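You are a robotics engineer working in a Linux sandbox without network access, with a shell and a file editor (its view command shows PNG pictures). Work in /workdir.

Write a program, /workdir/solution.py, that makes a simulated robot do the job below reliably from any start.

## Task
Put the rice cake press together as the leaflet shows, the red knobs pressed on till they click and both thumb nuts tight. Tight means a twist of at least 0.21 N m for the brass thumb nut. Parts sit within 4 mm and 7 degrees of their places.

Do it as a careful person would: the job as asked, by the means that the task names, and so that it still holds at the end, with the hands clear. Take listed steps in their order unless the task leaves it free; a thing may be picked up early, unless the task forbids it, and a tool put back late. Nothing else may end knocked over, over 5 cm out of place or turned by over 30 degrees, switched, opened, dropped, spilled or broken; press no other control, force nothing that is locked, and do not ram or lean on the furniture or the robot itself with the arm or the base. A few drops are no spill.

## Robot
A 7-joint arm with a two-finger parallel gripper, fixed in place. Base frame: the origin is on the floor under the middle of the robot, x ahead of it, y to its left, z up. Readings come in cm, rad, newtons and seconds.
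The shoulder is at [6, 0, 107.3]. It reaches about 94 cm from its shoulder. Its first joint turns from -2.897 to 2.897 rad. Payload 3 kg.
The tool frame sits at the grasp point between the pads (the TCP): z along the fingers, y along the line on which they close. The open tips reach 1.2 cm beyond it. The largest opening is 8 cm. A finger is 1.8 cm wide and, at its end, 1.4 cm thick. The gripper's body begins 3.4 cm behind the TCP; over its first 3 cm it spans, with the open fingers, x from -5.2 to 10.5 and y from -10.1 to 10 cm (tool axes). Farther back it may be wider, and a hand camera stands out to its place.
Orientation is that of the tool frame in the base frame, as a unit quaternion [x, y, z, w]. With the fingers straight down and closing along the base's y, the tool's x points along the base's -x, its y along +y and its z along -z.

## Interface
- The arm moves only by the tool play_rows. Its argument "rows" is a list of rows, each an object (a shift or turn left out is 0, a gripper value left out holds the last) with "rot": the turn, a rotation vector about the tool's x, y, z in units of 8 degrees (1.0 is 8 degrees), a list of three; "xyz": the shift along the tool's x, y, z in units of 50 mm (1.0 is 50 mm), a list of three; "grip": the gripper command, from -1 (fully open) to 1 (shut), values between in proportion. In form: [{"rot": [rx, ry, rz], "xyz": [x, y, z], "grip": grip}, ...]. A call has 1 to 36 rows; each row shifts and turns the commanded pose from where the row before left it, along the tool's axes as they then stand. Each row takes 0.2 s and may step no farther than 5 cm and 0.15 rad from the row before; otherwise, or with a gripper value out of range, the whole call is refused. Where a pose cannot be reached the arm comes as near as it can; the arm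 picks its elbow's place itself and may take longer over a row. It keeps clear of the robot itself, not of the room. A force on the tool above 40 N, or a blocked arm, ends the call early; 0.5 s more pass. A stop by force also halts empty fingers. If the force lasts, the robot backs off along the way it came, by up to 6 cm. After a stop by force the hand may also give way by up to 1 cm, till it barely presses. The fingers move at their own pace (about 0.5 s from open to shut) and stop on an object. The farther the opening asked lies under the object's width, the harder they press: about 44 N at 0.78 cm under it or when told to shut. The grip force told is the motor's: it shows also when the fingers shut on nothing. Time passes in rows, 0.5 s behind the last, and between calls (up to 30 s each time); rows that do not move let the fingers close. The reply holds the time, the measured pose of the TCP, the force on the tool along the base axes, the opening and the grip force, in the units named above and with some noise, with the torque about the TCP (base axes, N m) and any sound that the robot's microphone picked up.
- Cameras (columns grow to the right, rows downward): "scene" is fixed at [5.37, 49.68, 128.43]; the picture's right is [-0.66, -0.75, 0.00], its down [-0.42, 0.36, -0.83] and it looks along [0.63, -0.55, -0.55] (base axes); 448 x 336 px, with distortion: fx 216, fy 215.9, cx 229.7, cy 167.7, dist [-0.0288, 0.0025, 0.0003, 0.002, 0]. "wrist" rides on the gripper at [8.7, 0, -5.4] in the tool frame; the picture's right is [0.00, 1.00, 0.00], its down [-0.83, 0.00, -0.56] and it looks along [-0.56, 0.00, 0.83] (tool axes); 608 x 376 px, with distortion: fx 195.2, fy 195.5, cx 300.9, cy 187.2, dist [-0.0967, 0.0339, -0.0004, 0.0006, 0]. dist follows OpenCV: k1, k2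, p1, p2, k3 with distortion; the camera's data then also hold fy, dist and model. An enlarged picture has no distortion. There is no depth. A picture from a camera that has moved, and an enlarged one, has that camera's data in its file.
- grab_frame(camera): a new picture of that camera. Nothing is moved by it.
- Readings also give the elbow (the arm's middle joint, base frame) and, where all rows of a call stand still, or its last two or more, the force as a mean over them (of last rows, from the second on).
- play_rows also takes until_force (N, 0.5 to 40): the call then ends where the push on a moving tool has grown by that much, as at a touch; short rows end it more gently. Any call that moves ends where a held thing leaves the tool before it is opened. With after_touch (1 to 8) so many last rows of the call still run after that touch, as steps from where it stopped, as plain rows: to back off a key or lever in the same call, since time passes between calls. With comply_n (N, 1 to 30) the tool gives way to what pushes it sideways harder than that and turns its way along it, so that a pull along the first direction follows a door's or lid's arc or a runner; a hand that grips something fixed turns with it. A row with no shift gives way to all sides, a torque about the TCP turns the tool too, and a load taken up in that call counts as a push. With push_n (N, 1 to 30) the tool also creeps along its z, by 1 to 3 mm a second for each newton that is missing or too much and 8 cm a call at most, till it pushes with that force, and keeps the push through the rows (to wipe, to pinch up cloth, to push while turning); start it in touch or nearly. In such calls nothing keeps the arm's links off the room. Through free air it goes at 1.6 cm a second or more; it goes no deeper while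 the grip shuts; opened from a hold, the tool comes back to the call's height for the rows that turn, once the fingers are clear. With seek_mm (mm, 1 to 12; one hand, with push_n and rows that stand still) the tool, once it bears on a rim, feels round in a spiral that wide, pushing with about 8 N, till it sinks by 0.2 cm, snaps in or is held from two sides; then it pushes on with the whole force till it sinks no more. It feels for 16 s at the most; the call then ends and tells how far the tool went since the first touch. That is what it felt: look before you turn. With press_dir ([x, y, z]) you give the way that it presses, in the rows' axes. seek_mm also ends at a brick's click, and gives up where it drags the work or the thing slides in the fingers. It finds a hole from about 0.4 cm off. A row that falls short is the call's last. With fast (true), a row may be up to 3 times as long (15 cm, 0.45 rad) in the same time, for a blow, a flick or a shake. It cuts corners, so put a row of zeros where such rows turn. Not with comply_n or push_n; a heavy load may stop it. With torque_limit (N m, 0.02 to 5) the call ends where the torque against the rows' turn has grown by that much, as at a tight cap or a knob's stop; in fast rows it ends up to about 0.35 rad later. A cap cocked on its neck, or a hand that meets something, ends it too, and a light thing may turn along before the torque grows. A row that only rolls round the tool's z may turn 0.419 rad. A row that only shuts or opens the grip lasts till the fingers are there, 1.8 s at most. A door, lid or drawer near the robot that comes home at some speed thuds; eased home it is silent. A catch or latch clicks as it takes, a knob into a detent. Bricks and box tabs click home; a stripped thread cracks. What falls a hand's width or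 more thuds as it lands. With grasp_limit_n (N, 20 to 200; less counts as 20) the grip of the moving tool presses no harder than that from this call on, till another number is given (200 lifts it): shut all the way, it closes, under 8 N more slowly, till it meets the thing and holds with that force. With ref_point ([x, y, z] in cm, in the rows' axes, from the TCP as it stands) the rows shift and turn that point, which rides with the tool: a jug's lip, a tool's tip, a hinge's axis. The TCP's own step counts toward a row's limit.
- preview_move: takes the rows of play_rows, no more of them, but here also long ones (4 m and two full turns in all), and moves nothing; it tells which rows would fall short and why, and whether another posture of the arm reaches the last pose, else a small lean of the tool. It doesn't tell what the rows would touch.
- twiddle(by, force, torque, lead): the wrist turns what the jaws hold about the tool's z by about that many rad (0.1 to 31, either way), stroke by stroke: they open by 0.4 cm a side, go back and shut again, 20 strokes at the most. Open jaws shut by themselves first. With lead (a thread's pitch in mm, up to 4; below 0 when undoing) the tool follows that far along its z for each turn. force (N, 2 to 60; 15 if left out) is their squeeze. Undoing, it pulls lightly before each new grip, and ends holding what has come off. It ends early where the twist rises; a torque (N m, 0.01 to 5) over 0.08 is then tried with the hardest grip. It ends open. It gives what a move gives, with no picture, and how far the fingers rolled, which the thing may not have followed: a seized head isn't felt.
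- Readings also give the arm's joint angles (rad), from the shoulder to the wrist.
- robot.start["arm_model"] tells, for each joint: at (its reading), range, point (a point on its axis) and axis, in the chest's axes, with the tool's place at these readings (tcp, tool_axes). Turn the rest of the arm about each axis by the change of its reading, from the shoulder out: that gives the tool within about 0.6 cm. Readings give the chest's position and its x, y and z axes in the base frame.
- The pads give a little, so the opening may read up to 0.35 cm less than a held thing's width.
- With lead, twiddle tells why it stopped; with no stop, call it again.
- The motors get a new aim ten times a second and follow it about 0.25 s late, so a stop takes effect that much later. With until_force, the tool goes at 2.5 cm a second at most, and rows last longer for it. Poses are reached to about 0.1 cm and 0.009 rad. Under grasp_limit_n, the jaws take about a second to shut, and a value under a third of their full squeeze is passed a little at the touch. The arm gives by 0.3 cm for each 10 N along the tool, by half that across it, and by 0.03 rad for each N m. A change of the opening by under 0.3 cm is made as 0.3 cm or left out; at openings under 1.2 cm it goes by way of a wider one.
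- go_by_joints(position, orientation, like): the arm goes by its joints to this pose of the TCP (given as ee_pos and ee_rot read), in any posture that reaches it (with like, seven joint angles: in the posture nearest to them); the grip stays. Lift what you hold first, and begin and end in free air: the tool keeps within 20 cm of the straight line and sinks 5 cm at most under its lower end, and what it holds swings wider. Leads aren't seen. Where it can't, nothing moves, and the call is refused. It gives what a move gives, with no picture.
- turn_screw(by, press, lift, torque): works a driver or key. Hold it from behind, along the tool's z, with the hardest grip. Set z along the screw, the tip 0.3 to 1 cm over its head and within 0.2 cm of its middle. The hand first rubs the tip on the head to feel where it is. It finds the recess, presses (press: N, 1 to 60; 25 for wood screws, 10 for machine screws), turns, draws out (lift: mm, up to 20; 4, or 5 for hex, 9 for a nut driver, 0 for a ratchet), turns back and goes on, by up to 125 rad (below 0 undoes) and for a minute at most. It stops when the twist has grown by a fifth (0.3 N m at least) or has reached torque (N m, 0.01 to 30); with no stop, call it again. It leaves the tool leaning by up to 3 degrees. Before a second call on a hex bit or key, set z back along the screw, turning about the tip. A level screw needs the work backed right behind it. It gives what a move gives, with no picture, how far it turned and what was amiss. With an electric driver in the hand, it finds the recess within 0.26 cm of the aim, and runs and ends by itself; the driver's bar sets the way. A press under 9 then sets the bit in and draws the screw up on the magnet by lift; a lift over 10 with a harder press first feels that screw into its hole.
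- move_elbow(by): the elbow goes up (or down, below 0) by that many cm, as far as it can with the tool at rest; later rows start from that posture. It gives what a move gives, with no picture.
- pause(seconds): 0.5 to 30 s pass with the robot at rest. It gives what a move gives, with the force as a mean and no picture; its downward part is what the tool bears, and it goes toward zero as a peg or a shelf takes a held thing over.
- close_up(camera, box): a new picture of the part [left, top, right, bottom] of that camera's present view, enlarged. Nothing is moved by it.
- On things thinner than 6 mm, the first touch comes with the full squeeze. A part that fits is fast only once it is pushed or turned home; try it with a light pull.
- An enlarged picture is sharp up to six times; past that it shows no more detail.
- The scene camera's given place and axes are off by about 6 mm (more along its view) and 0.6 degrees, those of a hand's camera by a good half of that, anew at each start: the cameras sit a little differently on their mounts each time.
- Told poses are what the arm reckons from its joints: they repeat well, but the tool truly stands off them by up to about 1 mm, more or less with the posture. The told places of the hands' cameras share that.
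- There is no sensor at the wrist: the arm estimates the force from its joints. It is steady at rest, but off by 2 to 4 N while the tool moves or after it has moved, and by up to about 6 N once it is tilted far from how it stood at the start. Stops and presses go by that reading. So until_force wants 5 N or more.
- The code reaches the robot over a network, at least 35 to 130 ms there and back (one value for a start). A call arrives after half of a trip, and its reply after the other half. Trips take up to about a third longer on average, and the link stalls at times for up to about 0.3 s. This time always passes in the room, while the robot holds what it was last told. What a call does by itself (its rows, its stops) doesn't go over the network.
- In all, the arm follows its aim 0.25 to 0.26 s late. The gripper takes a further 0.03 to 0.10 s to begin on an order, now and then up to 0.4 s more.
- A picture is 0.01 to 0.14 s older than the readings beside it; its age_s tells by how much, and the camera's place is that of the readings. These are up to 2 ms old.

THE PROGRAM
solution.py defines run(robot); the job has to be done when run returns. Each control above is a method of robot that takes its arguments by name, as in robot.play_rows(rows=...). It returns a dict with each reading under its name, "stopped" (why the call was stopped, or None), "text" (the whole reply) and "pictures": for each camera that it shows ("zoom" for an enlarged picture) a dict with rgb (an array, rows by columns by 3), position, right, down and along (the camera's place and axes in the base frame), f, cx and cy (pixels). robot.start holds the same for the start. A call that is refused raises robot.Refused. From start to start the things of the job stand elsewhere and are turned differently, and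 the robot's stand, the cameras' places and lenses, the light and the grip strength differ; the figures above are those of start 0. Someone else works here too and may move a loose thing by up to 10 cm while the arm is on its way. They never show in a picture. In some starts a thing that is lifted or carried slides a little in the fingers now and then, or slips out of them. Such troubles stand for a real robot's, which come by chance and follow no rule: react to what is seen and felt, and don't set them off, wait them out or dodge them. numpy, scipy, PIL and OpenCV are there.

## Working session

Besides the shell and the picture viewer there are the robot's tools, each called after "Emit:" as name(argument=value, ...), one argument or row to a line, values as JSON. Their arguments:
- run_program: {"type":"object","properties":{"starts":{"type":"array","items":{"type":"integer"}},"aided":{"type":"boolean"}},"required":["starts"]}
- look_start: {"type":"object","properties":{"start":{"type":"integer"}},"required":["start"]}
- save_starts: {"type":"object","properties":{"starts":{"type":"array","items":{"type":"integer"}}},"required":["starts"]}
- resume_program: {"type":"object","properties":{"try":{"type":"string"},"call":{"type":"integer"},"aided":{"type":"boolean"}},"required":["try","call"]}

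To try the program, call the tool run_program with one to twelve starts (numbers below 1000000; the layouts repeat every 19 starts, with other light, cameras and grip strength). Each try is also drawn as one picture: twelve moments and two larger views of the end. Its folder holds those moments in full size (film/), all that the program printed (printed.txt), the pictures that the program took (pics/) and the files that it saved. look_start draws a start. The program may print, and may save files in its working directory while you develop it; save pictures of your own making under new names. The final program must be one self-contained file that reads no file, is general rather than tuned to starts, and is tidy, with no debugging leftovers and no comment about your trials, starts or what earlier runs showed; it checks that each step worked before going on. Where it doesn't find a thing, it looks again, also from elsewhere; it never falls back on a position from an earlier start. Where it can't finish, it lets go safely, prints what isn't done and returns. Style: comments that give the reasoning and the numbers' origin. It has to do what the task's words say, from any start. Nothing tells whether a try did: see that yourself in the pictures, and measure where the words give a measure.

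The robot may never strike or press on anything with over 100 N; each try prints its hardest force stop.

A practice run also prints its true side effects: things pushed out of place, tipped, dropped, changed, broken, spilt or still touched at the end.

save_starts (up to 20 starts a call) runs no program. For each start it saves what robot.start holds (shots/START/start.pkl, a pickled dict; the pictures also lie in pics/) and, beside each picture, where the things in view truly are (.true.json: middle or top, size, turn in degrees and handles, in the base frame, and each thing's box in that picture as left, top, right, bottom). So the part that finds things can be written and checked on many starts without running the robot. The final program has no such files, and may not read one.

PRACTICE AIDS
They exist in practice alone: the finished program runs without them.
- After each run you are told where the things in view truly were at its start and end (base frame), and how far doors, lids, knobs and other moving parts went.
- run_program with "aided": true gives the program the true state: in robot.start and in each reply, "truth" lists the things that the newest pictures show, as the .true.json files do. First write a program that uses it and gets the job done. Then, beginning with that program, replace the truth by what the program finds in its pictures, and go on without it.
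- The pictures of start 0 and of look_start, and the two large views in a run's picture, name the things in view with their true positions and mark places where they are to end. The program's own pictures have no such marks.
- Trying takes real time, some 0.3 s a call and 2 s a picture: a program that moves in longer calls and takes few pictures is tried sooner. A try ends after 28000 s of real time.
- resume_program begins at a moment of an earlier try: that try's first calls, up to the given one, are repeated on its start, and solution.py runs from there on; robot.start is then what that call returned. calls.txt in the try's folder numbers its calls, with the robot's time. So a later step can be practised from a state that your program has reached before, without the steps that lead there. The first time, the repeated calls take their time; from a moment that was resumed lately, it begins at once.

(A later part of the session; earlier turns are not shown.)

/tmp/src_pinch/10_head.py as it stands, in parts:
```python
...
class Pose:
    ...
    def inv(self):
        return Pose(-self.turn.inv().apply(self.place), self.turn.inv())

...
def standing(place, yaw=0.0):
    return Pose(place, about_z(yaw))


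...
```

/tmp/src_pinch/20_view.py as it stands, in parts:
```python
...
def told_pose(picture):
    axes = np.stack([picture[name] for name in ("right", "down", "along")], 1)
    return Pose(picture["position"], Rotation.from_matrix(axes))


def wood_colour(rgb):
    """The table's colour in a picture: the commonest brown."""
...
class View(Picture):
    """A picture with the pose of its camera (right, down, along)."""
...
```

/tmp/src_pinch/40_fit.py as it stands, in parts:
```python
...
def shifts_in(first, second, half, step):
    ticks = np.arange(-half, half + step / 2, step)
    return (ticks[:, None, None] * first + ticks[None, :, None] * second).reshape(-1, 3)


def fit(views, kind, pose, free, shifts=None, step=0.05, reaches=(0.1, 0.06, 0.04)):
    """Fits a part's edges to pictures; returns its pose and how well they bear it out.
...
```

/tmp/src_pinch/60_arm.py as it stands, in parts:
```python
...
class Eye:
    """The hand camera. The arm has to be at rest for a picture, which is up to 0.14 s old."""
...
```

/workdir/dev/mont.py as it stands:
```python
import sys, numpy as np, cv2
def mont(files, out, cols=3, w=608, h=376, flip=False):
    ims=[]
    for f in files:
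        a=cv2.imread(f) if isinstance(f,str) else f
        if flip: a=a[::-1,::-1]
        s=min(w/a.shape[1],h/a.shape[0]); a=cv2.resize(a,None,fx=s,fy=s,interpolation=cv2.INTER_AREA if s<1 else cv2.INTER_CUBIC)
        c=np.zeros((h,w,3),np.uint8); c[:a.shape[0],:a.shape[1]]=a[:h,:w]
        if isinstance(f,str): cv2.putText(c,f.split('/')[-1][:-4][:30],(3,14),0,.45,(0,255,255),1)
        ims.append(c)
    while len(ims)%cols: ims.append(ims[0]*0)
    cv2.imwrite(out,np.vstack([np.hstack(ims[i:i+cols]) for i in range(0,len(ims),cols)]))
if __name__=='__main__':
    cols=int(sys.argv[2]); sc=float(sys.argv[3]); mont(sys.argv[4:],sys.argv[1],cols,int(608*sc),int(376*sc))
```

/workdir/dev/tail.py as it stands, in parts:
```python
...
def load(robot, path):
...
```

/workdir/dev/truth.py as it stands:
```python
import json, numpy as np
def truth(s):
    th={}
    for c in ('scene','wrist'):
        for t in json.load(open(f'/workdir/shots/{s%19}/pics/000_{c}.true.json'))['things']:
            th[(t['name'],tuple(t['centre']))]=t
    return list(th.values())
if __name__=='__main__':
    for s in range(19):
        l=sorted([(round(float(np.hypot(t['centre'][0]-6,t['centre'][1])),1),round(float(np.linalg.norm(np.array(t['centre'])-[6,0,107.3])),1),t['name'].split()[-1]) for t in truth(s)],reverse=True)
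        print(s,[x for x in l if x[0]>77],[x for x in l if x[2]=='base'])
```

Emit:
run_program(
  starts=[55,56,57,58,59,60,61,62,63,64,65,66],
)

```text
start 55: the program ran to its end; ended at 1310 s after 653 calls; force stops 0; side effects: none; picture: runs/066_start55/film.png
truly, at the start (base frame, cm): press base middle [73.2, 5.0, 81.1], turned -93.0 degrees; green mould plate middle [60.2, 6.8, 73.5], turned -95.0 degrees; yellow press bar middle [51.7, 4.6, 73.6], turned -87.0 degrees; wooden top bar middle [44.0, 4.8, 73.6], turned -89.0 degrees; steel mould ring middle [54.9, 44.9, 74.2], turned -86.0 degrees; white tamper middle [58.6, -22.0, 76.7], turned 100.0 degrees; steel mould ring middle [50.8, 27.4, 74.2], turned -146.0 degrees; white tamper middle [68.5, -24.8, 76.7], turned -141.0 degrees; steel mould ring middle [86.7, 32.7, 74.2], turned -52.0 degrees; white tamper middle [53.1, -29.1, 76.7], turned -58.0 degrees; steel mould ring middle [64.2, 29.1, 74.2], turned -166.0 degrees; white tamper middle [81.8, -24.8, 76.7], turned 68.0 degrees; guide tube middle [74.3, 37.9, 79.4], turned -102.0 degrees; guide tube middle [73.1, 32.1, 79.4], turned -102.0 degrees; red knob middle [67.3, -16.9, 73.9], turned 147.0 degrees; red knob middle [41.7, -15.8, 73.9], turned -128.0 degrees
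truly, at the end (base frame, cm): press base middle [73.2, 5.0, 81.1], turned -93.0 degrees; green mould plate middle [73.2, 5.0, 74.8], turned -92.0 degrees; yellow press bar middle [73.3, 5.1, 79.9], turned -93.0 degrees; wooden top bar middle [73.2, 4.9, 86.4], turned -93.0 degrees; steel mould ring middle [73.1, 1.7, 75.5], turned -126.0 degrees; white tamper middle [73.3, 8.5, 78.0], turned 127.0 degrees; steel mould ring middle [73.7, 15.2, 75.5], turned -130.0 degrees; white tamper middle [73.2, 1.7, 78.0], turned -113.0 degrees; steel mould ring middle [72.8, -5.2, 75.5], turned 174.0 degrees; white tamper middle [73.8, 15.2, 78.0], turned -24.0 degrees; steel mould ring middle [73.4, 8.5, 75.5], turned 179.0 degrees; white tamper middle [72.9, -5.2, 78.0], turned 11.0 degrees; guide tube middle [72.5, -10.1, 80.5], turned -139.0 degrees; guide tube middle [73.9, 20.2, 80.5], turned -109.0 degrees; red knob middle [73.2, 1.7, 81.5], turned 162.0 degrees; red knob middle [73.8, 15.2, 81.5], turned -71.0 degrees
Looking again, since the ring has moved.
Looking again, since the knob is not seen on its seat.
The press is put together: the knobs have clicked and both nuts are tight.

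start 56: the program ran to its end; ended at 1507 s after 697 calls; force stops 0; side effects: none; picture: runs/066_start56/film.png
truly, at the start (base frame, cm): press base middle [42.7, 53.1, 81.1], turned -38.0 degrees; green mould plate middle [34.1, 42.8, 73.5], turned -46.0 degrees; yellow press bar middle [36.1, 31.2, 73.6], turned -46.0 degrees; wooden top bar middle [21.9, 36.0, 73.6], turned -46.0 degrees; steel mould ring middle [4.8, 50.8, 74.2], turned -164.0 degrees; white tamper middle [43.8, 12.0, 76.7], turned 50.0 degrees; steel mould ring middle [6.5, 63.1, 74.2], turned -102.0 degrees; white tamper middle [48.4, 27.2, 76.7], turned 121.0 degrees; steel mould ring middle [9.5, 79.5, 74.2], turned 64.0 degrees; white tamper middle [61.5, 14.9, 76.7], turned -83.0 degrees; steel mould ring middle [-1.4, 59.0, 74.2], turned -135.0 degrees; white tamper middle [68.3, 33.6, 76.7], turned 109.0 degrees; guide tube middle [21.9, 76.5, 79.4], turned -47.0 degrees; guide tube middle [26.0, 72.1, 79.4], turned -47.0 degrees; red knob middle [83.1, 28.8, 73.9], turned 86.0 degrees; red knob middle [78.9, 38.1, 73.9], turned 115.0 degrees
truly, at the end (base frame, cm): press base middle [42.7, 53.1, 81.1], turned -38.0 degrees; green mould plate middle [42.7, 53.1, 74.8], turned -38.0 degrees; yellow press bar middle [42.7, 53.1, 79.9], turned -38.0 degrees; wooden top bar middle [42.7, 53.1, 86.4], turned -38.0 degrees; steel mould ring middle [34.8, 59.4, 75.5], turned -160.0 degrees; white tamper middle [34.8, 59.4, 78.0], turned -11.0 degrees; steel mould ring middle [45.3, 51.1, 75.5], turned -139.0 degrees; white tamper middle [50.7, 46.8, 78.0], turned 68.0 degrees; steel mould ring middle [50.7, 46.9, 75.5], turned -69.0 degrees; white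 tamper middle [39.9, 55.2, 78.0], turned -66.0 degrees; steel mould ring middle [39.9, 55.2, 75.5], turned -176.0 degrees; white tamper middle [45.3, 51.1, 78.0], turned 136.0 degrees; guide tube middle [54.7, 43.7, 80.5], turned -91.0 degrees; guide tube middle [30.7, 62.5, 80.5], turned -61.0 degrees; red knob middle [50.7, 46.8, 81.5], turned 66.0 degrees; red knob middle [45.3, 51.1, 81.5], turned 134.0 degrees
Looking again, since the tamper has moved.
Looking again, since the tamper slipped out.
The press is put together: the knobs have clicked and both nuts are tight.

start 57: the program ran to its end; ended at 1340 s after 631 calls; force stops 0; side effects: none; picture: runs/066_start57/film.png
truly, at the start (base frame, cm): press base middle [74.3, -4.4, 81.1], turned -88.0 degrees; green mould plate middle [63.3, -2.3, 73.5], turned 90.0 degrees; yellow press bar middle [55.6, -3.2, 73.6], turned -87.0 degrees; wooden top bar middle [49.5, -6.3, 73.6], turned -93.0 degrees; steel mould ring middle [59.6, 19.5, 74.2], turned 40.0 degrees; white tamper middle [61.1, -39.2, 76.7], turned -6.0 degrees; steel mould ring middle [63.3, 28.6, 74.2], turned -111.0 degrees; white tamper middle [71.8, -28.2, 76.7], turned 154.0 degrees; steel mould ring middle [91.1, 22.9, 74.2], turned -116.0 degrees; white tamper middle [84.1, -45.0, 76.7], turned 47.0 degrees; steel mould ring middle [74.4, 40.1, 74.2], turned -28.0 degrees; white tamper middle [54.1, -35.7, 76.7], turned 32.0 degrees; guide tube middle [78.9, 28.2, 79.4], turned -93.0 degrees; guide tube middle [78.6, 22.2, 79.4], turned -93.0 degrees; red knob middle [83.9, -29.5, 73.9], turned -8.0 degrees; red knob middle [61.4, -22.4, 73.9], turned -23.0 degrees
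truly, at the end (base frame, cm): press base middle [74.3, -4.4, 81.1], turned -88.0 degrees; green mould plate middle [74.4, -4.3, 74.8], turned 92.0 degrees; yellow press bar middle [74.5, -4.4, 79.9], turned -88.0 degrees; wooden top bar middle [74.4, -4.5, 86.4], turned -88.0 degrees; steel mould ring middle [74.1, 5.8, 75.5], turned 136.0 degrees; white tamper middle [74.4, -0.9, 78.0], turned 26.0 degrees; steel mould ring middle [74.4, -0.9, 75.5], turned -133.0 degrees; white tamper middle [74.7, -7.7, 78.0], turned 174.0 degrees; steel mould ring middle [74.8, -14.5, 75.5], turned 7.0 degrees; white tamper middle [74.9, -14.4, 78.0], turned -59.0 degrees; steel mould ring middle [74.6, -7.7, 75.5], turned -68.0 degrees; white tamper middle [74.2, 5.8, 78.0], turned 58.0 degrees; guide tube middle [74.9, -19.6, 80.5], turned -128.0 degrees; guide tube middle [73.9, 10.8, 80.5], turned -105.0 degrees; red knob middle [74.9, -14.4, 81.5], turned -90.0 degrees; red knob middle [74.2, 5.8, 81.5], turned 140.0 degrees
The press is put together: the knobs have clicked and both nuts are tight.

start 58: the program ran to its end; ended at 1256 s after 608 calls; force stops 0; side effects: none; picture: runs/066_start58/film.png
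truly, at the start (base frame, cm): press base middle [45.3, 45.5, 81.1], turned 137.0 degrees; green mould plate middle [37.3, 37.6, 73.5], turned -45.0 degrees; yellow press bar middle [32.5, 32.4, 73.6], turned -47.0 degrees; wooden top bar middle [28.9, 28.6, 73.6], turned -45.0 degrees; steel mould ring middle [14.4, 45.0, 74.2], turned -25.0 degrees; white tamper middle [57.4, 24.7, 76.7], turned 96.0 degrees; steel mould ring middle [13.0, 56.1, 74.2], turned 79.0 degrees; white tamper middle [55.6, 1.9, 76.7], turned -139.0 degrees; steel mould ring middle [24.4, 82.1, 74.2], turned 71.0 degrees; white tamper middle [68.5, 34.1, 76.7], turned -109.0 degrees; steel mould ring middle [21.4, 52.6, 74.2], turned 127.0 degrees; white tamper middle [72.6, 16.3, 76.7], turned 76.0 degrees; guide tube middle [24.1, 70.5, 79.4], turned -50.0 degrees; guide tube middle [28.0, 65.9, 79.4], turned -50.0 degrees; red knob middle [61.0, 9.9, 73.9], turned 76.0 degrees; red knob middle [52.1, 10.3, 73.9], turned 103.0 degrees
truly, at the end (base frame, cm): press base middle [45.3, 45.5, 81.1], turned 137.0 degrees; green mould plate middle [45.4, 45.4, 74.8], turned -43.0 degrees; yellow press bar middle [45.4, 45.4, 79.9], turned -44.0 degrees; wooden top bar middle [45.3, 45.5, 86.4], turned -43.0 degrees; steel mould ring middle [37.9, 52.5, 75.5], turned -21.0 degrees; white tamper middle [43.0, 47.9, 78.0], turned 125.0 degrees; steel mould ring middle [47.8, 43.2, 75.5], turned 42.0 degrees; white tamper middle [38.0, 52.5, 78.0], turned 167.0 degrees; steel mould ring middle [52.9, 38.3, 75.5], turned -82.0 degrees; white tamper middle [52.8, 38.3, 78.0], turned -38.0 degrees; steel mould ring middle [43.0, 47.8, 75.5], turned 113.0 degrees; white tamper middle [47.8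, 43.1, 78.0], turned 117.0 degrees; guide tube middle [56.4, 35.1, 80.5], turned -100.0 degrees; guide tube middle [34.3, 55.9, 80.5], turned -59.0 degrees; red knob middle [43.0, 47.9, 81.5], turned 165.0 degrees; red knob middle [38.0, 52.5, 81.5], turned 96.0 degrees
Looking again, since the top bar did not go on.
The press is put together: the knobs have clicked and both nuts are tight.

start 59: the program ran to its end; ended at 1394 s after 654 calls; force stops 0; side effects: none; picture: runs/066_start59/film.png
truly, at the start (base frame, cm): press base middle [47.1, 35.8, 81.1], turned -42.0 degrees; green mould plate middle [38.9, 30.4, 73.5], turned -45.0 degrees; yellow press bar middle [27.3, 31.0, 73.6], turned -43.0 degrees; wooden top bar middle [28.1, 19.8, 73.6], turned -44.0 degrees; steel mould ring middle [9.3, 55.5, 74.2], turned -131.0 degrees; white tamper middle [52.9, 6.2, 76.7], turned 179.0 degrees; steel mould ring middle [20.4, 60.4, 74.2], turned 68.0 degrees; white tamper middle [73.7, 8.3, 76.7], turned -84.0 degrees; steel mould ring middle [25.3, 50.6, 74.2], turned 23.0 degrees; white tamper middle [57.1, 12.1, 76.7], turned 145.0 degrees; steel mould ring middle [15.8, 66.2, 74.2], turned -45.0 degrees; white tamper middle [58.5, -1.7, 76.7], turned -65.0 degrees; guide tube middle [33.0, 70.2, 79.4], turned -67.0 degrees; guide tube middle [35.4, 64.7, 79.4], turned -67.0 degrees; red knob middle [46.5, 9.1, 73.9], turned -71.0 degrees; red knob middle [69.9, 18.3, 73.9], turned -154.0 degrees
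truly, at the end (base frame, cm): press base middle [47.0, 35.8, 81.1], turned -42.0 degrees; green mould plate middle [46.9, 35.8, 74.8], turned -42.0 degrees; yellow press bar middle [46.9, 35.8, 79.9], turned -42.0 degrees; wooden top bar middle [47.1, 35.8, 86.4], turned -42.0 degrees; steel mould ring middle [44.4, 38.1, 75.5], turned -174.0 degrees; white tamper middle [39.4, 42.6, 78.0], turned -110.0 degrees; steel mould ring middle [49.4, 33.6, 75.5], turned 27.0 degrees; white tamper middle [54.5, 29.0, 78.0], turned 39.0 degrees; steel mould ring middle [39.4, 42.6, 75.5], turned 22.0 degrees; white tamper middle [44.4, 38.0, 78.0], turned -179.0 degrees; steel mould ring middle [54.5, 29.0, 75.5], turned 158.0 degrees; white tamper middle [49.4, 33.7, 78.0], turned -16.0 degrees; guide tube middle [58.3, 25.6, 80.5], turned -113.0 degrees; guide tube middle [35.8, 46.0, 80.5], turned -77.0 degrees; red knob middle [39.4, 42.6, 81.5], turned 1.0 degrees; red knob middle [49.4, 33.7, 81.5], turned -166.0 degrees
Looking again, since the ring slipped out.
Looking again, since the nut slipped out.
The press is put together: the knobs have clicked and both nuts are tight.

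start 60: the program ran to its end; ended at 1290 s after 628 calls; force stops 0; side effects: none; picture: runs/066_start60/film.png
truly, at the start (base frame, cm): press base middle [70.6, 8.0, 81.1], turned -93.0 degrees; green mould plate middle [60.4, 3.0, 73.5], turned -89.0 degrees; yellow press bar middle [52.7, 9.4, 73.6], turned -94.0 degrees; wooden top bar middle [44.5, 6.9, 73.6], turned -88.0 degrees; steel mould ring middle [49.7, 32.4, 74.2], turned 19.0 degrees; white tamper middle [45.4, -14.9, 76.7], turned -135.0 degrees; steel mould ring middle [67.9, 48.9, 74.2], turned -85.0 degrees; white tamper middle [59.3, -33.1, 76.7], turned -10.0 degrees; steel mould ring middle [44.5, 48.3, 74.2], turned 48.0 degrees; white tamper middle [74.5, -28.0, 76.7], turned 173.0 degrees; steel mould ring middle [58.0, 51.9, 74.2], turned -58.0 degrees; white tamper middle [52.0, -32.4, 76.7], turned -159.0 degrees; guide tube middle [63.8, 40.7, 79.4], turned -97.0 degrees; guide tube middle [63.0, 34.8, 79.4], turned -97.0 degrees; red knob middle [61.2, -17.7, 73.9], turned -168.0 degrees; red knob middle [69.8, -19.4, 73.9], turned 154.0 degrees
truly, at the end (base frame, cm): press base middle [70.6, 7.9, 81.1], turned -93.0 degrees; green mould plate middle [70.6, 8.0, 74.8], turned -93.0 degrees; yellow press bar middle [70.6, 8.0, 79.9], turned -92.0 degrees; wooden top bar middle [70.6, 7.9, 86.4], turned -92.0 degrees; steel mould ring middle [71.1, 18.2, 75.5], turned 47.0 degrees; white tamper middle [71.1, 18.1, 78.0], turned -107.0 degrees; steel mould ring middle [70.1, -2.2, 75.5], turned -172.0 degrees; white tamper middle [70.4, 4.6, 78.0], turned 23.0 degrees; steel mould ring middle [70.9, 11.4, 75.5], turned 11.0 degrees; white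 tamper middle [70.2, -2.2, 78.0], turned -153.0 degrees; steel mould ring middle [70.4, 4.6, 75.5], turned -102.0 degrees; white tamper middle [70.8, 11.5, 78.0], turned -155.0 degrees; guide tube middle [69.9, -7.3, 80.5], turned -135.0 degrees; guide tube middle [71.4, 23.1, 80.5], turned -111.0 degrees; red knob middle [70.2, -2.2, 81.5], turned -173.0 degrees; red knob middle [71.1, 18.1, 81.5], turned 81.0 degrees
The press is put together: the knobs have clicked and both nuts are tight.

start 61: the program ran to its end; ended at 1364 s after 639 calls; force stops 0; side effects: none; picture: runs/066_start61/film.png
truly, at the start (base frame, cm): press base middle [47.7, 42.0, 81.1], turned -44.0 degrees; green mould plate middle [45.3, 30.1, 73.5], turned -46.0 degrees; yellow press bar middle [35.5, 28.7, 73.6], turned -44.0 degrees; wooden top bar middle [30.0, 25.7, 73.6], turned -41.0 degrees; steel mould ring middle [19.5, 70.0, 74.2], turned -69.0 degrees; white tamper middle [64.0, 13.7, 76.7], turned 87.0 degrees; steel mould ring middle [13.0, 58.7, 74.2], turned 103.0 degrees; white tamper middle [69.7, 6.7, 76.7], turned 16.0 degrees; steel mould ring middle [29.3, 45.5, 74.2], turned 19.0 degrees; white tamper middle [76.7, 18.7, 76.7], turned -152.0 degrees; steel mould ring middle [36.4, 73.1, 74.2], turned 176.0 degrees; white tamper middle [49.7, 12.7, 76.7], turned -68.0 degrees; guide tube middle [28.8, 62.9, 79.4], turned -38.0 degrees; guide tube middle [33.5, 59.2, 79.4], turned -38.0 degrees; red knob middle [69.5, 33.4, 73.9], turned 129.0 degrees; red knob middle [74.0, 11.8, 73.9], turned -69.0 degrees
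truly, at the end (base frame, cm): press base middle [47.7, 42.0, 81.1], turned -44.0 degrees; green mould plate middle [47.8, 42.0, 74.8], turned -44.0 degrees; yellow press bar middle [47.7, 42.1, 79.9], turned -45.0 degrees; wooden top bar middle [47.7, 42.0, 86.4], turned -44.0 degrees; steel mould ring middle [50.2, 39.7, 75.5], turned -106.0 degrees; white tamper middle [45.3, 44.4, 78.0], turned 115.0 degrees; steel mould ring middle [45.3, 44.4, 75.5], turned 70.0 degrees; white tamper middle [50.1, 39.7, 78.0], turned 55.0 degrees; steel mould ring middle [40.5, 49.2, 75.5], turned 66.0 degrees; white tamper middle [55.1, 34.9, 78.0], turned -125.0 degrees; steel mould ring middle [55.1, 34.9, 75.5], turned 144.0 degrees; white tamper middle [40.4, 49.2, 78.0], turned -34.0 degrees; guide tube middle [58.6, 31.5, 80.5], turned -78.0 degrees; guide tube middle [36.8, 52.7, 80.5], turned -56.0 degrees; red knob middle [55.1, 34.9, 81.5], turned 129.0 degrees; red knob middle [45.3, 44.4, 81.5], turned 22.0 degrees
Looking again, since the knob has moved.
The press is put together: the knobs have clicked and both nuts are tight.

start 62: the program ran to its end; ended at 1252 s after 607 calls; force stops 0; side effects: none; picture: runs/066_start62/film.png
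truly, at the start (base frame, cm): press base middle [53.8, -32.8, 81.1], turned -135.0 degrees; green mould plate middle [46.0, -25.9, 73.5], turned -136.0 degrees; yellow press bar middle [38.8, -22.4, 73.6], turned -134.0 degrees; wooden top bar middle [37.5, -14.0, 73.6], turned -129.0 degrees; steel mould ring middle [74.6, 11.0, 74.2], turned 80.0 degrees; white tamper middle [16.3, -31.2, 76.7], turned 90.0 degrees; steel mould ring middle [60.0, -8.1, 74.2], turned -62.0 degrees; white tamper middle [4.1, -39.6, 76.7], turned -119.0 degrees; steel mould ring middle [91.5, -10.2, 74.2], turned 21.0 degrees; white tamper middle [14.4, -42.5, 76.7], turned -107.0 degrees; steel mould ring middle [72.5, 0.3, 74.2], turned -129.0 degrees; white tamper middle [27.4, -41.5, 76.7], turned -26.0 degrees; guide tube middle [77.1, -13.0, 79.4], turned -120.0 degrees; guide tube middle [74.1, -18.2, 79.4], turned -120.0 degrees; red knob middle [43.1, -52.5, 73.9], turned -94.0 degrees; red knob middle [24.0, -60.9, 73.9], turned -152.0 degrees
truly, at the end (base frame, cm): press base middle [53.8, -32.7, 81.1], turned -135.0 degrees; green mould plate middle [53.8, -32.7, 74.8], turned -135.0 degrees; yellow press bar middle [53.8, -32.7, 79.9], turned -135.0 degrees; wooden top bar middle [53.8, -32.7, 86.4], turned -135.0 degrees; steel mould ring middle [51.4, -35.1, 75.5], turned 26.0 degrees; white tamper middle [61.1, -25.5, 78.0], turned 47.0 degrees; steel mould ring middle [61.1, -25.5, 75.5], turned -46.0 degrees; white tamper middle [56.2, -30.3, 78.0], turned -52.0 degrees; steel mould ring middle [46.5, -39.9, 75.5], turned -139.0 degrees; white tamper middle [51.4, -35.1, 78.0], turned -62.0 degrees; steel mould ring middle [56.2, -30.2, 75.5], turned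 -152.0 degrees; white tamper middle [46.5, -39.9, 78.0], turned 91.0 degrees; guide tube middle [43.0, -43.5, 80.5], turned -158.0 degrees; guide tube middle [64.6, -22.0, 80.5], turned -122.0 degrees; red knob middle [46.5, -39.9, 81.5], turned -37.0 degrees; red knob middle [51.4, -35.1, 81.5], turned -137.0 degrees
The press is put together: the knobs have clicked and both nuts are tight.

start 63: the program ran to its end; ended at 1249 s after 624 calls; force stops 0; side effects: none; picture: runs/066_start63/film.png
truly, at the start (base frame, cm): press base middle [50.9, 48.2, 81.1], turned -49.0 degrees; green mould plate middle [44.6, 38.5, 73.5], turned -45.0 degrees; yellow press bar middle [41.5, 31.5, 73.6], turned -42.0 degrees; wooden top bar middle [35.3, 29.4, 73.6], turned -46.0 degrees; steel mould ring middle [11.8, 57.6, 74.2], turned 66.0 degrees; white tamper middle [54.8, 12.8, 76.7], turned -50.0 degrees; steel mould ring middle [18.6, 44.0, 74.2], turned 179.0 degrees; white tamper middle [70.5, 5.3, 76.7], turned 43.0 degrees; steel mould ring middle [31.2, 64.9, 74.2], turned -27.0 degrees; white tamper middle [59.3, 5.2, 76.7], turned -65.0 degrees; steel mould ring middle [24.1, 59.6, 74.2], turned 24.0 degrees; white tamper middle [70.5, 27.1, 76.7], turned 135.0 degrees; guide tube middle [34.7, 76.7, 79.4], turned -36.0 degrees; guide tube middle [39.5, 73.1, 79.4], turned -36.0 degrees; red knob middle [64.7, 47.2, 73.9], turned -108.0 degrees; red knob middle [65.4, 23.1, 73.9], turned -110.0 degrees
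truly, at the end (base frame, cm): press base middle [50.8, 48.1, 81.1], turned -49.0 degrees; green mould plate middle [50.8, 48.1, 74.8], turned -49.0 degrees; yellow press bar middle [50.9, 48.2, 79.9], turned -48.0 degrees; wooden top bar middle [50.9, 48.1, 86.4], turned -49.0 degrees; steel mould ring middle [48.7, 50.7, 75.5], turned 36.0 degrees; white tamper middle [44.0, 55.7, 78.0], turned -7.0 degrees; steel mould ring middle [44.0, 55.7, 75.5], turned -167.0 degrees; white tamper middle [53.0, 45.7, 78.0], turned 90.0 degrees; steel mould ring middle [57.6, 40.5, 75.5], turned -147.0 degrees; white tamper middle [48.7, 50.7, 78.0], turned -29.0 degrees; steel mould ring middle [53.1, 45.7, 75.5], turned -1.0 degrees; white tamper middle [57.6, 40.6, 78.0], turned -111.0 degrees; guide tube middle [60.9, 36.7, 80.5], turned -74.0 degrees; guide tube middle [40.8, 59.5, 80.5], turned -38.0 degrees; red knob middle [48.7, 50.7, 81.5], turned -91.0 degrees; red knob middle [44.0, 55.7, 81.5], turned -44.0 degrees
The press is put together: the knobs have clicked and both nuts are tight.

start 64: the program ran to its end; ended at 1365 s after 669 calls; force stops 0; side effects: none; picture: runs/066_start64/film.png
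truly, at the start (base frame, cm): press base middle [31.1, 52.3, 81.1], turned -47.0 degrees; green mould plate middle [23.4, 45.6, 73.5], turned -44.0 degrees; yellow press bar middle [19.5, 38.0, 73.6], turned -46.0 degrees; wooden top bar middle [17.3, 31.2, 73.6], turned -44.0 degrees; steel mould ring middle [2.6, 53.9, 74.2], turned 104.0 degrees; white tamper middle [49.0, 34.9, 76.7], turned -72.0 degrees; steel mould ring middle [-15.0, 68.3, 74.2], turned -98.0 degrees; white tamper middle [55.3, 19.4, 76.7], turned -53.0 degrees; steel mould ring middle [9.1, 70.1, 74.2], turned -166.0 degrees; white tamper middle [38.3, 16.3, 76.7], turned 144.0 degrees; steel mould ring middle [-2.5, 82.3, 74.2], turned 54.0 degrees; white tamper middle [46.5, 8.4, 76.7], turned -67.0 degrees; guide tube middle [13.5, 83.6, 79.4], turned -73.0 degrees; guide tube middle [15.2, 77.9, 79.4], turned -73.0 degrees; red knob middle [46.1, 25.9, 73.9], turned 64.0 degrees; red knob middle [39.2, 29.7, 73.9], turned 122.0 degrees
truly, at the end (base frame, cm): press base middle [31.1, 52.3, 81.1], turned -47.0 degrees; green mould plate middle [31.1, 52.2, 74.8], turned -47.0 degrees; yellow press bar middle [31.1, 52.2, 79.9], turned -47.0 degrees; wooden top bar middle [31.1, 52.3, 86.4], turned -47.0 degrees; steel mould ring middle [24.2, 59.7, 75.5], turned 111.0 degrees; white tamper middle [38.1, 44.8, 78.0], turned -71.0 degrees; steel mould ring middle [33.5, 49.8, 75.5], turned 179.0 degrees; white tamper middle [33.5, 49.8, 78.0], turned -4.0 degrees; steel mould ring middle [28.8, 54.7, 75.5], turned 177.0 degrees; white tamper middle [24.2, 59.7, 78.0], turned -155.0 degrees; steel mould ring middle [38.1, 44.8, 75.5], turned -47.0 degrees; white tamper middle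 [28.8, 54.7, 78.0], turned -89.0 degrees; guide tube middle [41.4, 41.2, 80.5], turned -115.0 degrees; guide tube middle [20.7, 63.4, 80.5], turned -129.0 degrees; red knob middle [28.8, 54.7, 81.5], turned 100.0 degrees; red knob middle [24.2, 59.7, 81.5], turned 9.0 degrees
Looking again, since the plate has moved.
The press is put together: the knobs have clicked and both nuts are tight.

start 65: the program ran to its end; ended at 971 s after 464 calls; force stops 0; side effects: none; picture: runs/066_start65/film.png
truly, at the start (base frame, cm): press base middle [67.9, 31.4, 81.1], turned -45.0 degrees; green mould plate middle [41.6, 42.8, 73.5], turned 134.0 degrees; yellow press bar middle [37.5, 35.0, 73.6], turned -42.0 degrees; wooden top bar middle [32.1, 31.7, 73.6], turned -44.0 degrees; steel mould ring middle [11.8, 69.6, 74.2], turned -167.0 degrees; white tamper middle [52.9, 20.7, 76.7], turned -37.0 degrees; steel mould ring middle [18.9, 64.3, 74.2], turned 179.0 degrees; white tamper middle [66.4, 15.8, 76.7], turned -29.0 degrees; steel mould ring middle [25.6, 56.6, 74.2], turned -132.0 degrees; white tamper middle [58.4, 7.8, 76.7], turned -66.0 degrees; steel mould ring middle [33.0, 76.3, 74.2], turned 163.0 degrees; white tamper middle [74.1, 12.6, 76.7], turned 30.0 degrees; guide tube middle [27.6, 69.9, 79.4], turned -51.0 degrees; guide tube middle [31.3, 65.2, 79.4], turned -51.0 degrees; red knob middle [74.8, 39.3, 73.9], turned 88.0 degrees; red knob middle [79.1, 41.8, 73.9], turned 15.0 degrees
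truly, at the end (base frame, cm): press base middle [67.9, 31.4, 81.1], turned -45.0 degrees; green mould plate middle [69.9, 29.3, 74.8], turned 135.0 degrees; yellow press bar middle [37.5, 35.0, 73.6], turned -42.0 degrees; wooden top bar middle [32.1, 31.7, 73.6], turned -44.0 degrees; steel mould ring middle [11.8, 69.6, 74.2], turned -167.0 degrees; steel mould ring middle [18.9, 64.3, 74.2], turned 179.0 degrees; steel mould ring middle [43.8, 44.8, 74.2], turned 168.0 degrees; steel mould ring middle [33.0, 76.3, 74.2], turned 163.0 degrees; guide tube middle [27.6, 69.9, 79.4], turned -51.0 degrees; guide tube middle [31.3, 65.2, 79.4], turned -51.0 degrees; red knob middle [74.8, 39.3, 73.9], turned 88.0 degrees; red knob middle [44.2, 57.8, 73.9], turned 58.0 degrees; red knob middle [53.1, 52.4, 73.9], turned -80.0 degrees; brass thumb nut middle [21.1, 51.9, 73.8], turned -107.0 degrees; brass thumb nut middle [14.1, 55.0, 73.8], turned -174.0 degrees; peg board middle [29.4, 67.5, 75.0], turned -51.0 degrees
Looking again, since a cup of the press is not where it was.
Looking again, since a cup of the press is not where it was.
Looking again, since a cup of the press is not where it was.
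Looking again, since the ring slipped out.
Looking again, since a cup of the press is not where it was.
Looking again, since a cup of the press is not where it was.
Looking again, since a cup of the press is not where it was.
Looking again, since a cup of the press is not where it was.
Looking again, since a cup of the press is not where it was.
Looking again, since a cup of the press is not where it was.
Looking again, since a cup of the press is not where it was.
Looking again, since a cup of the press is not where it was.
Looking again, since a cup of the press is not where it was.
Looking again, since a cup of the press is not where it was.
Looking again, since a cup of the press is not where it was.
Giving up, since a cup of the press is not where it was. Not done: ring, ring, ring, ring, tamper, tamper, tamper, tamper, tube, tube, press bar, knob, knob, knob, knob, top bar, nut, nut.

start 66: the program ran to its end; ended at 1315 s after 642 calls; force stops 0; side effects: none; picture: runs/066_start66/film.png
truly, at the start (base frame, cm): press base middle [53.6, 53.5, 81.1], turned -45.0 degrees; green mould plate middle [49.7, 43.3, 73.5], turned -47.0 degrees; yellow press bar middle [43.8, 37.8, 73.6], turned -41.0 degrees; wooden top bar middle [38.6, 31.6, 73.6], turned -45.0 degrees; steel mould ring middle [16.7, 75.5, 74.2], turned 118.0 degrees; white tamper middle [67.0, 27.9, 76.7], turned -89.0 degrees; steel mould ring middle [18.0, 64.0, 74.2], turned 146.0 degrees; white tamper middle [59.8, 16.2, 76.7], turned 24.0 degrees; steel mould ring middle [35.1, 59.1, 74.2], turned 116.0 degrees; white tamper middle [74.6, 31.8, 76.7], turned -117.0 degrees; steel mould ring middle [24.1, 52.4, 74.2], turned -34.0 degrees; white tamper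 middle [81.0, 45.7, 76.7], turned 2.0 degrees; guide tube middle [32.2, 80.7, 79.4], turned -23.0 degrees; guide tube middle [37.8, 78.3, 79.4], turned -23.0 degrees; red knob middle [55.6, 62.9, 73.9], turned -152.0 degrees; red knob middle [70.1, 20.7, 73.9], turned 150.0 degrees
truly, at the end (base frame, cm): press base middle [53.6, 53.5, 81.1], turned -45.0 degrees; green mould plate middle [53.6, 53.5, 74.8], turned -45.0 degrees; yellow press bar middle [53.7, 53.6, 79.9], turned -45.0 degrees; wooden top bar middle [53.6, 53.6, 86.4], turned -45.0 degrees; steel mould ring middle [60.9, 46.3, 75.5], turned -66.0 degrees; white tamper middle [51.3, 55.9, 78.0], turned -61.0 degrees; steel mould ring middle [51.3, 55.9, 75.5], turned 119.0 degrees; white tamper middle [46.5, 60.7, 78.0], turned 50.0 degrees; steel mould ring middle [56.0, 51.0, 75.5], turned 100.0 degrees; white tamper middle [56.0, 51.1, 78.0], turned -90.0 degrees; steel mould ring middle [46.4, 60.6, 75.5], turned -14.0 degrees; white tamper middle [60.9, 46.3, 78.0], turned -67.0 degrees; guide tube middle [64.3, 42.8, 80.5], turned -50.0 degrees; guide tube middle [42.8, 64.4, 80.5], turned -41.0 degrees; red knob middle [51.3, 55.9, 81.5], turned 73.0 degrees; red knob middle [56.0, 51.1, 81.5], turned 165.0 degrees
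Looking again, since the knob has moved.
The press is put together: the knobs have clicked and both nuts are tight.
```

View /workdir/runs/066_start65/film.png

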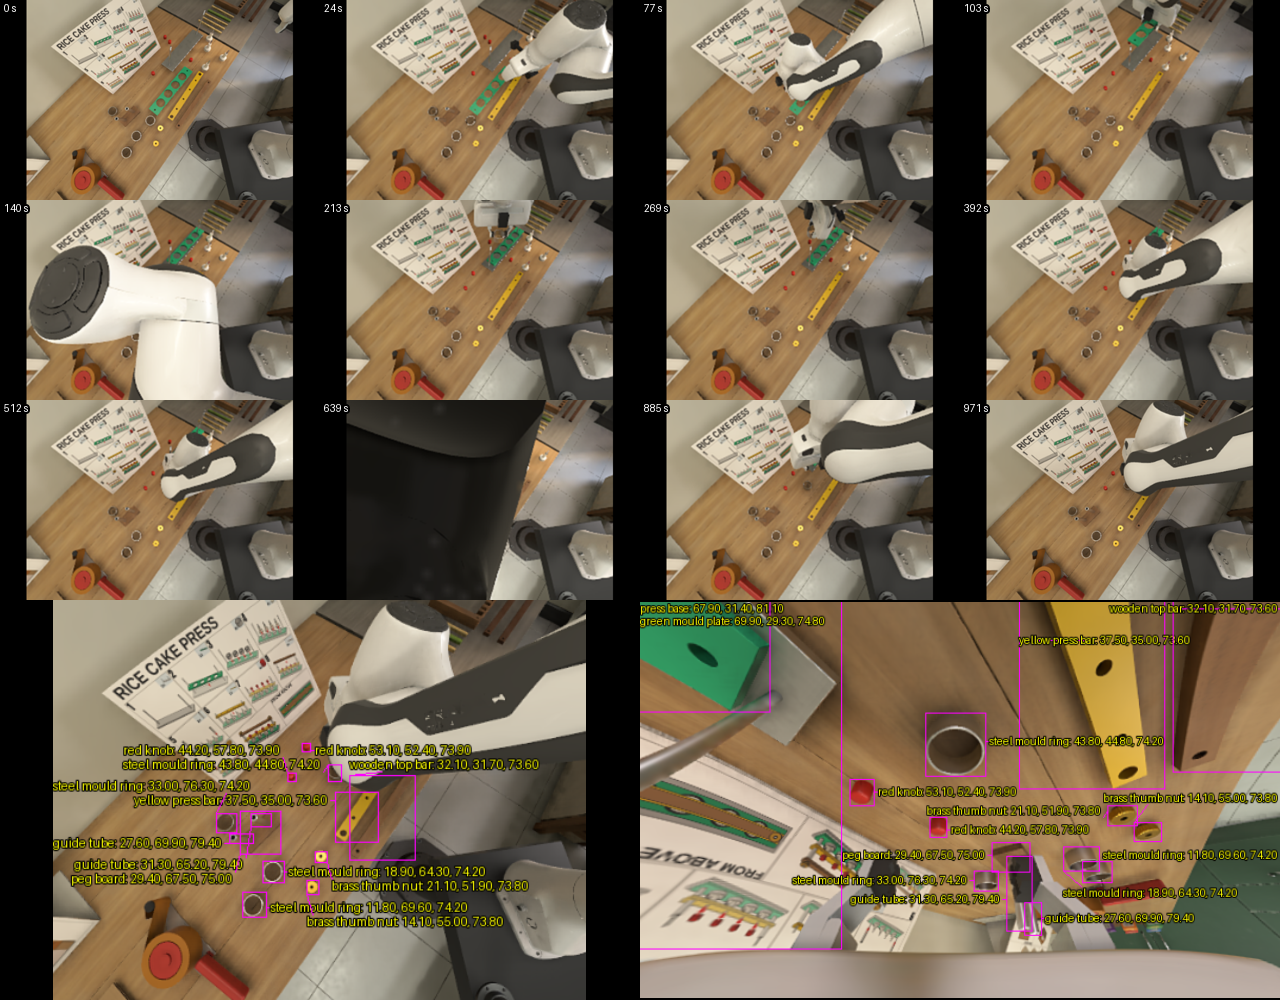

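```bash
cd /workdir; head -75 runs/066_start65/calls.txt | tr '\n' ';'; ls runs/066_start65 runs/066_start65/pics | head -90 | tr '\n' ' '
```

```text
1 5.9 s play_rows;2 6.1 s close_up;3 8.6 s play_rows;4 8.7 s close_up;5 11.2 s play_rows;6 11.5 s close_up;7 13.9 s play_rows;8 14.1 s close_up;9 16.2 s play_rows;10 16.3 s close_up;11 23.6 s play_rows;12 23.8 s close_up;13 26.6 s play_rows;14 26.8 s close_up;15 30.6 s play_rows;16 30.8 s close_up;17 33.5 s play_rows;18 33.6 s close_up;19 37.7 s play_rows;20 37.8 s close_up;21 40.3 s play_rows;22 40.4 s close_up;23 53.5 s play_rows;24 53.7 s close_up;25 56.6 s play_rows;26 56.8 s close_up;27 57.9 s play_rows;28 59.0 s play_rows;29 61.0 s play_rows;30 62.5 s play_rows;31 62.6 s close_up;32 63.8 s play_rows;33 64.0 s close_up;34 70.1 s play_rows;35 73.2 s play_rows;36 75.0 s play_rows;37 76.7 s play_rows;38 80.7 s play_rows;39 80.9 s close_up;40 86.3 s play_rows;41 86.4 s close_up;42 88.3 s play_rows;43 89.3 s play_rows;44 90.8 s play_rows;45 91.0 s close_up;46 92.2 s play_rows;47 94.4 s play_rows;48 94.6 s close_up;49 97.8 s play_rows;50 97.9 s close_up;51 98.2 s close_up;52 100.7 s play_rows;53 100.8 s close_up;54 102.2 s play_rows;55 103.3 s play_rows;56 106.7 s play_rows;57 106.9 s close_up;58 108.5 s play_rows;59 111.8 s play_rows;60 111.9 s close_up;61 119.9 s play_rows;62 120.1 s close_up;63 122.0 s play_rows;64 128.7 s play_rows;65 130.5 s play_rows;66 131.9 s play_rows;67 132.1 s close_up;68 133.7 s play_rows;69 140.4 s play_rows;70 140.5 s close_up;71 144.2 s play_rows;72 144.3 s close_up;73 146.2 s play_rows;74 147.3 s play_rows;75 148.3 s play_rows;runs/066_start65: calls.txt film film.png pics printed.txt solution.py  runs/066_start65/pics: 000_scene.json 000_scene.png 000_wrist.json 000_wrist.png 003_zoom.json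 003_zoom.png 005_zoom.json 005_zoom.png 008_zoom.json 008_zoom.png 010_zoom.json 010_zoom.png 012_zoom.json 012_zoom.png 016_zoom.json 016_zoom.png 018_zoom.json 018_zoom.png 021_zoom.json 021_zoom.png 023_zoom.json 023_zoom.png 026_zoom.json 026_zoom.png 028_zoom.json 028_zoom.png 031_zoom.json 031_zoom.png 033_zoom.json 033_zoom.png 039_zoom.json 039_zoom.png 041_zoom.json 041_zoom.png 049_zoom.json 049_zoom.png 052_zoom.json 052_zoom.png 056_zoom.json 056_zoom.png 060_zoom.json 060_zoom.png 063_zoom.json 063_zoom.png 064_zoom.json 064_zoom.png 066_zoom.json 066_zoom.png 071_zoom.json 071_zoom.png 075_zoom.json 075_zoom.png 078_zoom.json 078_zoom.png 084_zoom.json 084_zoom.png 088_zoom.json 088_zoom.png 090_zoom.json 090_zoom.png 096_zoom.json 096_zoom.png 100_zoom.json 100_zoom.png 102_zoom.json 102_zoom.png 109_zoom.json 109_zoom.png 112_zoom.json 112_zoom.png 114_zoom.json 114_zoom.png 116_zoom.json 116_zoom.png 118_zoom.json 118_zoom.png 121_zoom.json 121_zoom.png 123_zoom.json 123_zoom.png 127_zoom.json 
```

```bash
cd /workdir/runs/066_start65; python3 - <<'E'
import cv2,numpy as np,glob
fs=sorted(glob.glob('pics/*zoom.png'))[11:31]
ims=[]
for f in fs:
    im=cv2.imread(f); k=250/im.shape[0]; im=cv2.resize(im,None,fx=k,fy=k,interpolation=cv2.INTER_AREA)
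    c=np.zeros((250,405,3),np.uint8); c[:,:im.shape[1]]=im[:,:405]; cv2.putText(c,f[5:8],(5,20),0,.7,(0,255,255),2); ims.append(c)
cv2.imwrite('/tmp/m.png',np.vstack([np.hstack(ims[i:i+4]) for i in range(0,20,4)]))
E
grep close_up calls.txt | sed -n 12,31p | tr '\n' ';'
```

```text
24 53.7 s close_up;26 56.8 s close_up;31 62.6 s close_up;33 64.0 s close_up;39 80.9 s close_up;41 86.4 s close_up;45 91.0 s close_up;48 94.6 s close_up;50 97.9 s close_up;51 98.2 s close_up;53 100.8 s close_up;57 106.9 s close_up;60 111.9 s close_up;62 120.1 s close_up;67 132.1 s close_up;70 140.5 s close_up;72 144.3 s close_up;77 150.0 s close_up;80 156.9 s close_up;82 158.6 s close_up;
```

View /tmp/m.png

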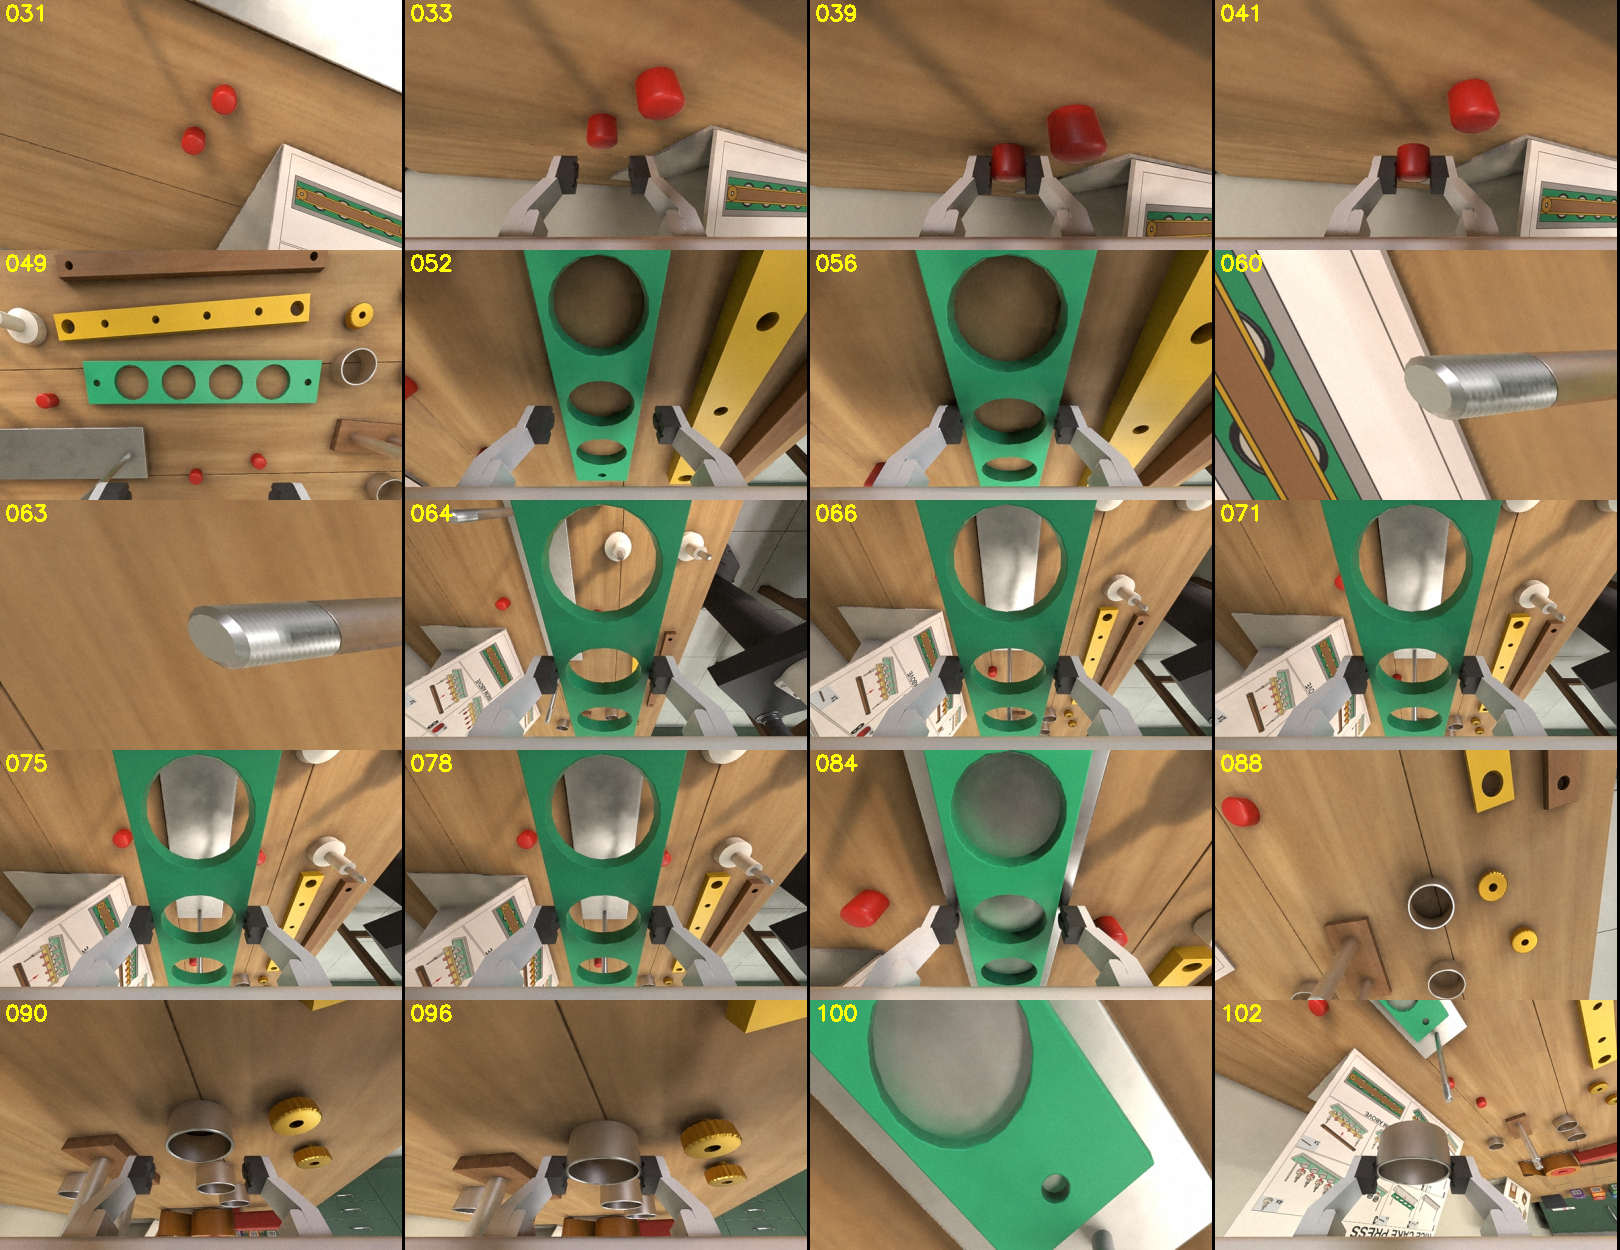

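```bash
cd /workdir/dev; cat > t65.py <<'E'
from lib import *
def pic(run,n):
    j=json.load(open(f'/workdir/runs/{run}/pics/{n}.json')); j['rgb']=cv2.imread(f'/workdir/runs/{run}/pics/{n}.png')[...,::-1]; return j
def vw(run,n):
    p=pic(run,n); t=told_pose(p)*Eye.TOLD.inv(); return View(p,told_pose(p),wood_colour(pic(run,'000_wrist')['rgb']),t)
if __name__=='__main__':
  for n in ('049_zoom','052_zoom'):
    v=vw('066_start65',n); p0=standing([41.6,42.8,73],134)
    p,s=fit([v],'plate',p0,(0,1,2,5),shifts_in(X,Y,4,.1),.1,(.4,.2,.1)); print(n,p.place,p.yaw,s,(p0.inv()*p).place)
E
python3 t65.py; cd ../runs/066_start58; python3 - <<'E'
import cv2,numpy as np,glob
fs=sorted(glob.glob('pics/*zoom.png'),key=lambda f:int(f[5:].split('_')[0]))
print(len(fs))
fs=fs[-62:-22]
ims=[]
for f in fs:
    im=cv2.imread(f); k=170/im.shape[0]; im=cv2.resize(im,None,fx=k,fy=k,interpolation=cv2.INTER_AREA)
    c=np.zeros((170,275,3),np.uint8); c[:,:im.shape[1]]=im[:,:275]; cv2.putText(c,f[5:8],(5,20),0,.6,(0,255,255),2); ims.append(c)
cv2.imwrite('/tmp/m.png',np.vstack([np.hstack(ims[i:i+5]) for i in range(0,40,5)]))
E
```

```text
049_zoom [41.896 42.593 72.421] 134.02262735265197 1.0 [-0.354 -0.07  -0.579]
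052_zoom [39.21  45.899 72.495] 133.9535884464476 0.8496732026143791 [ 3.89  -0.434 -0.505]
168
```

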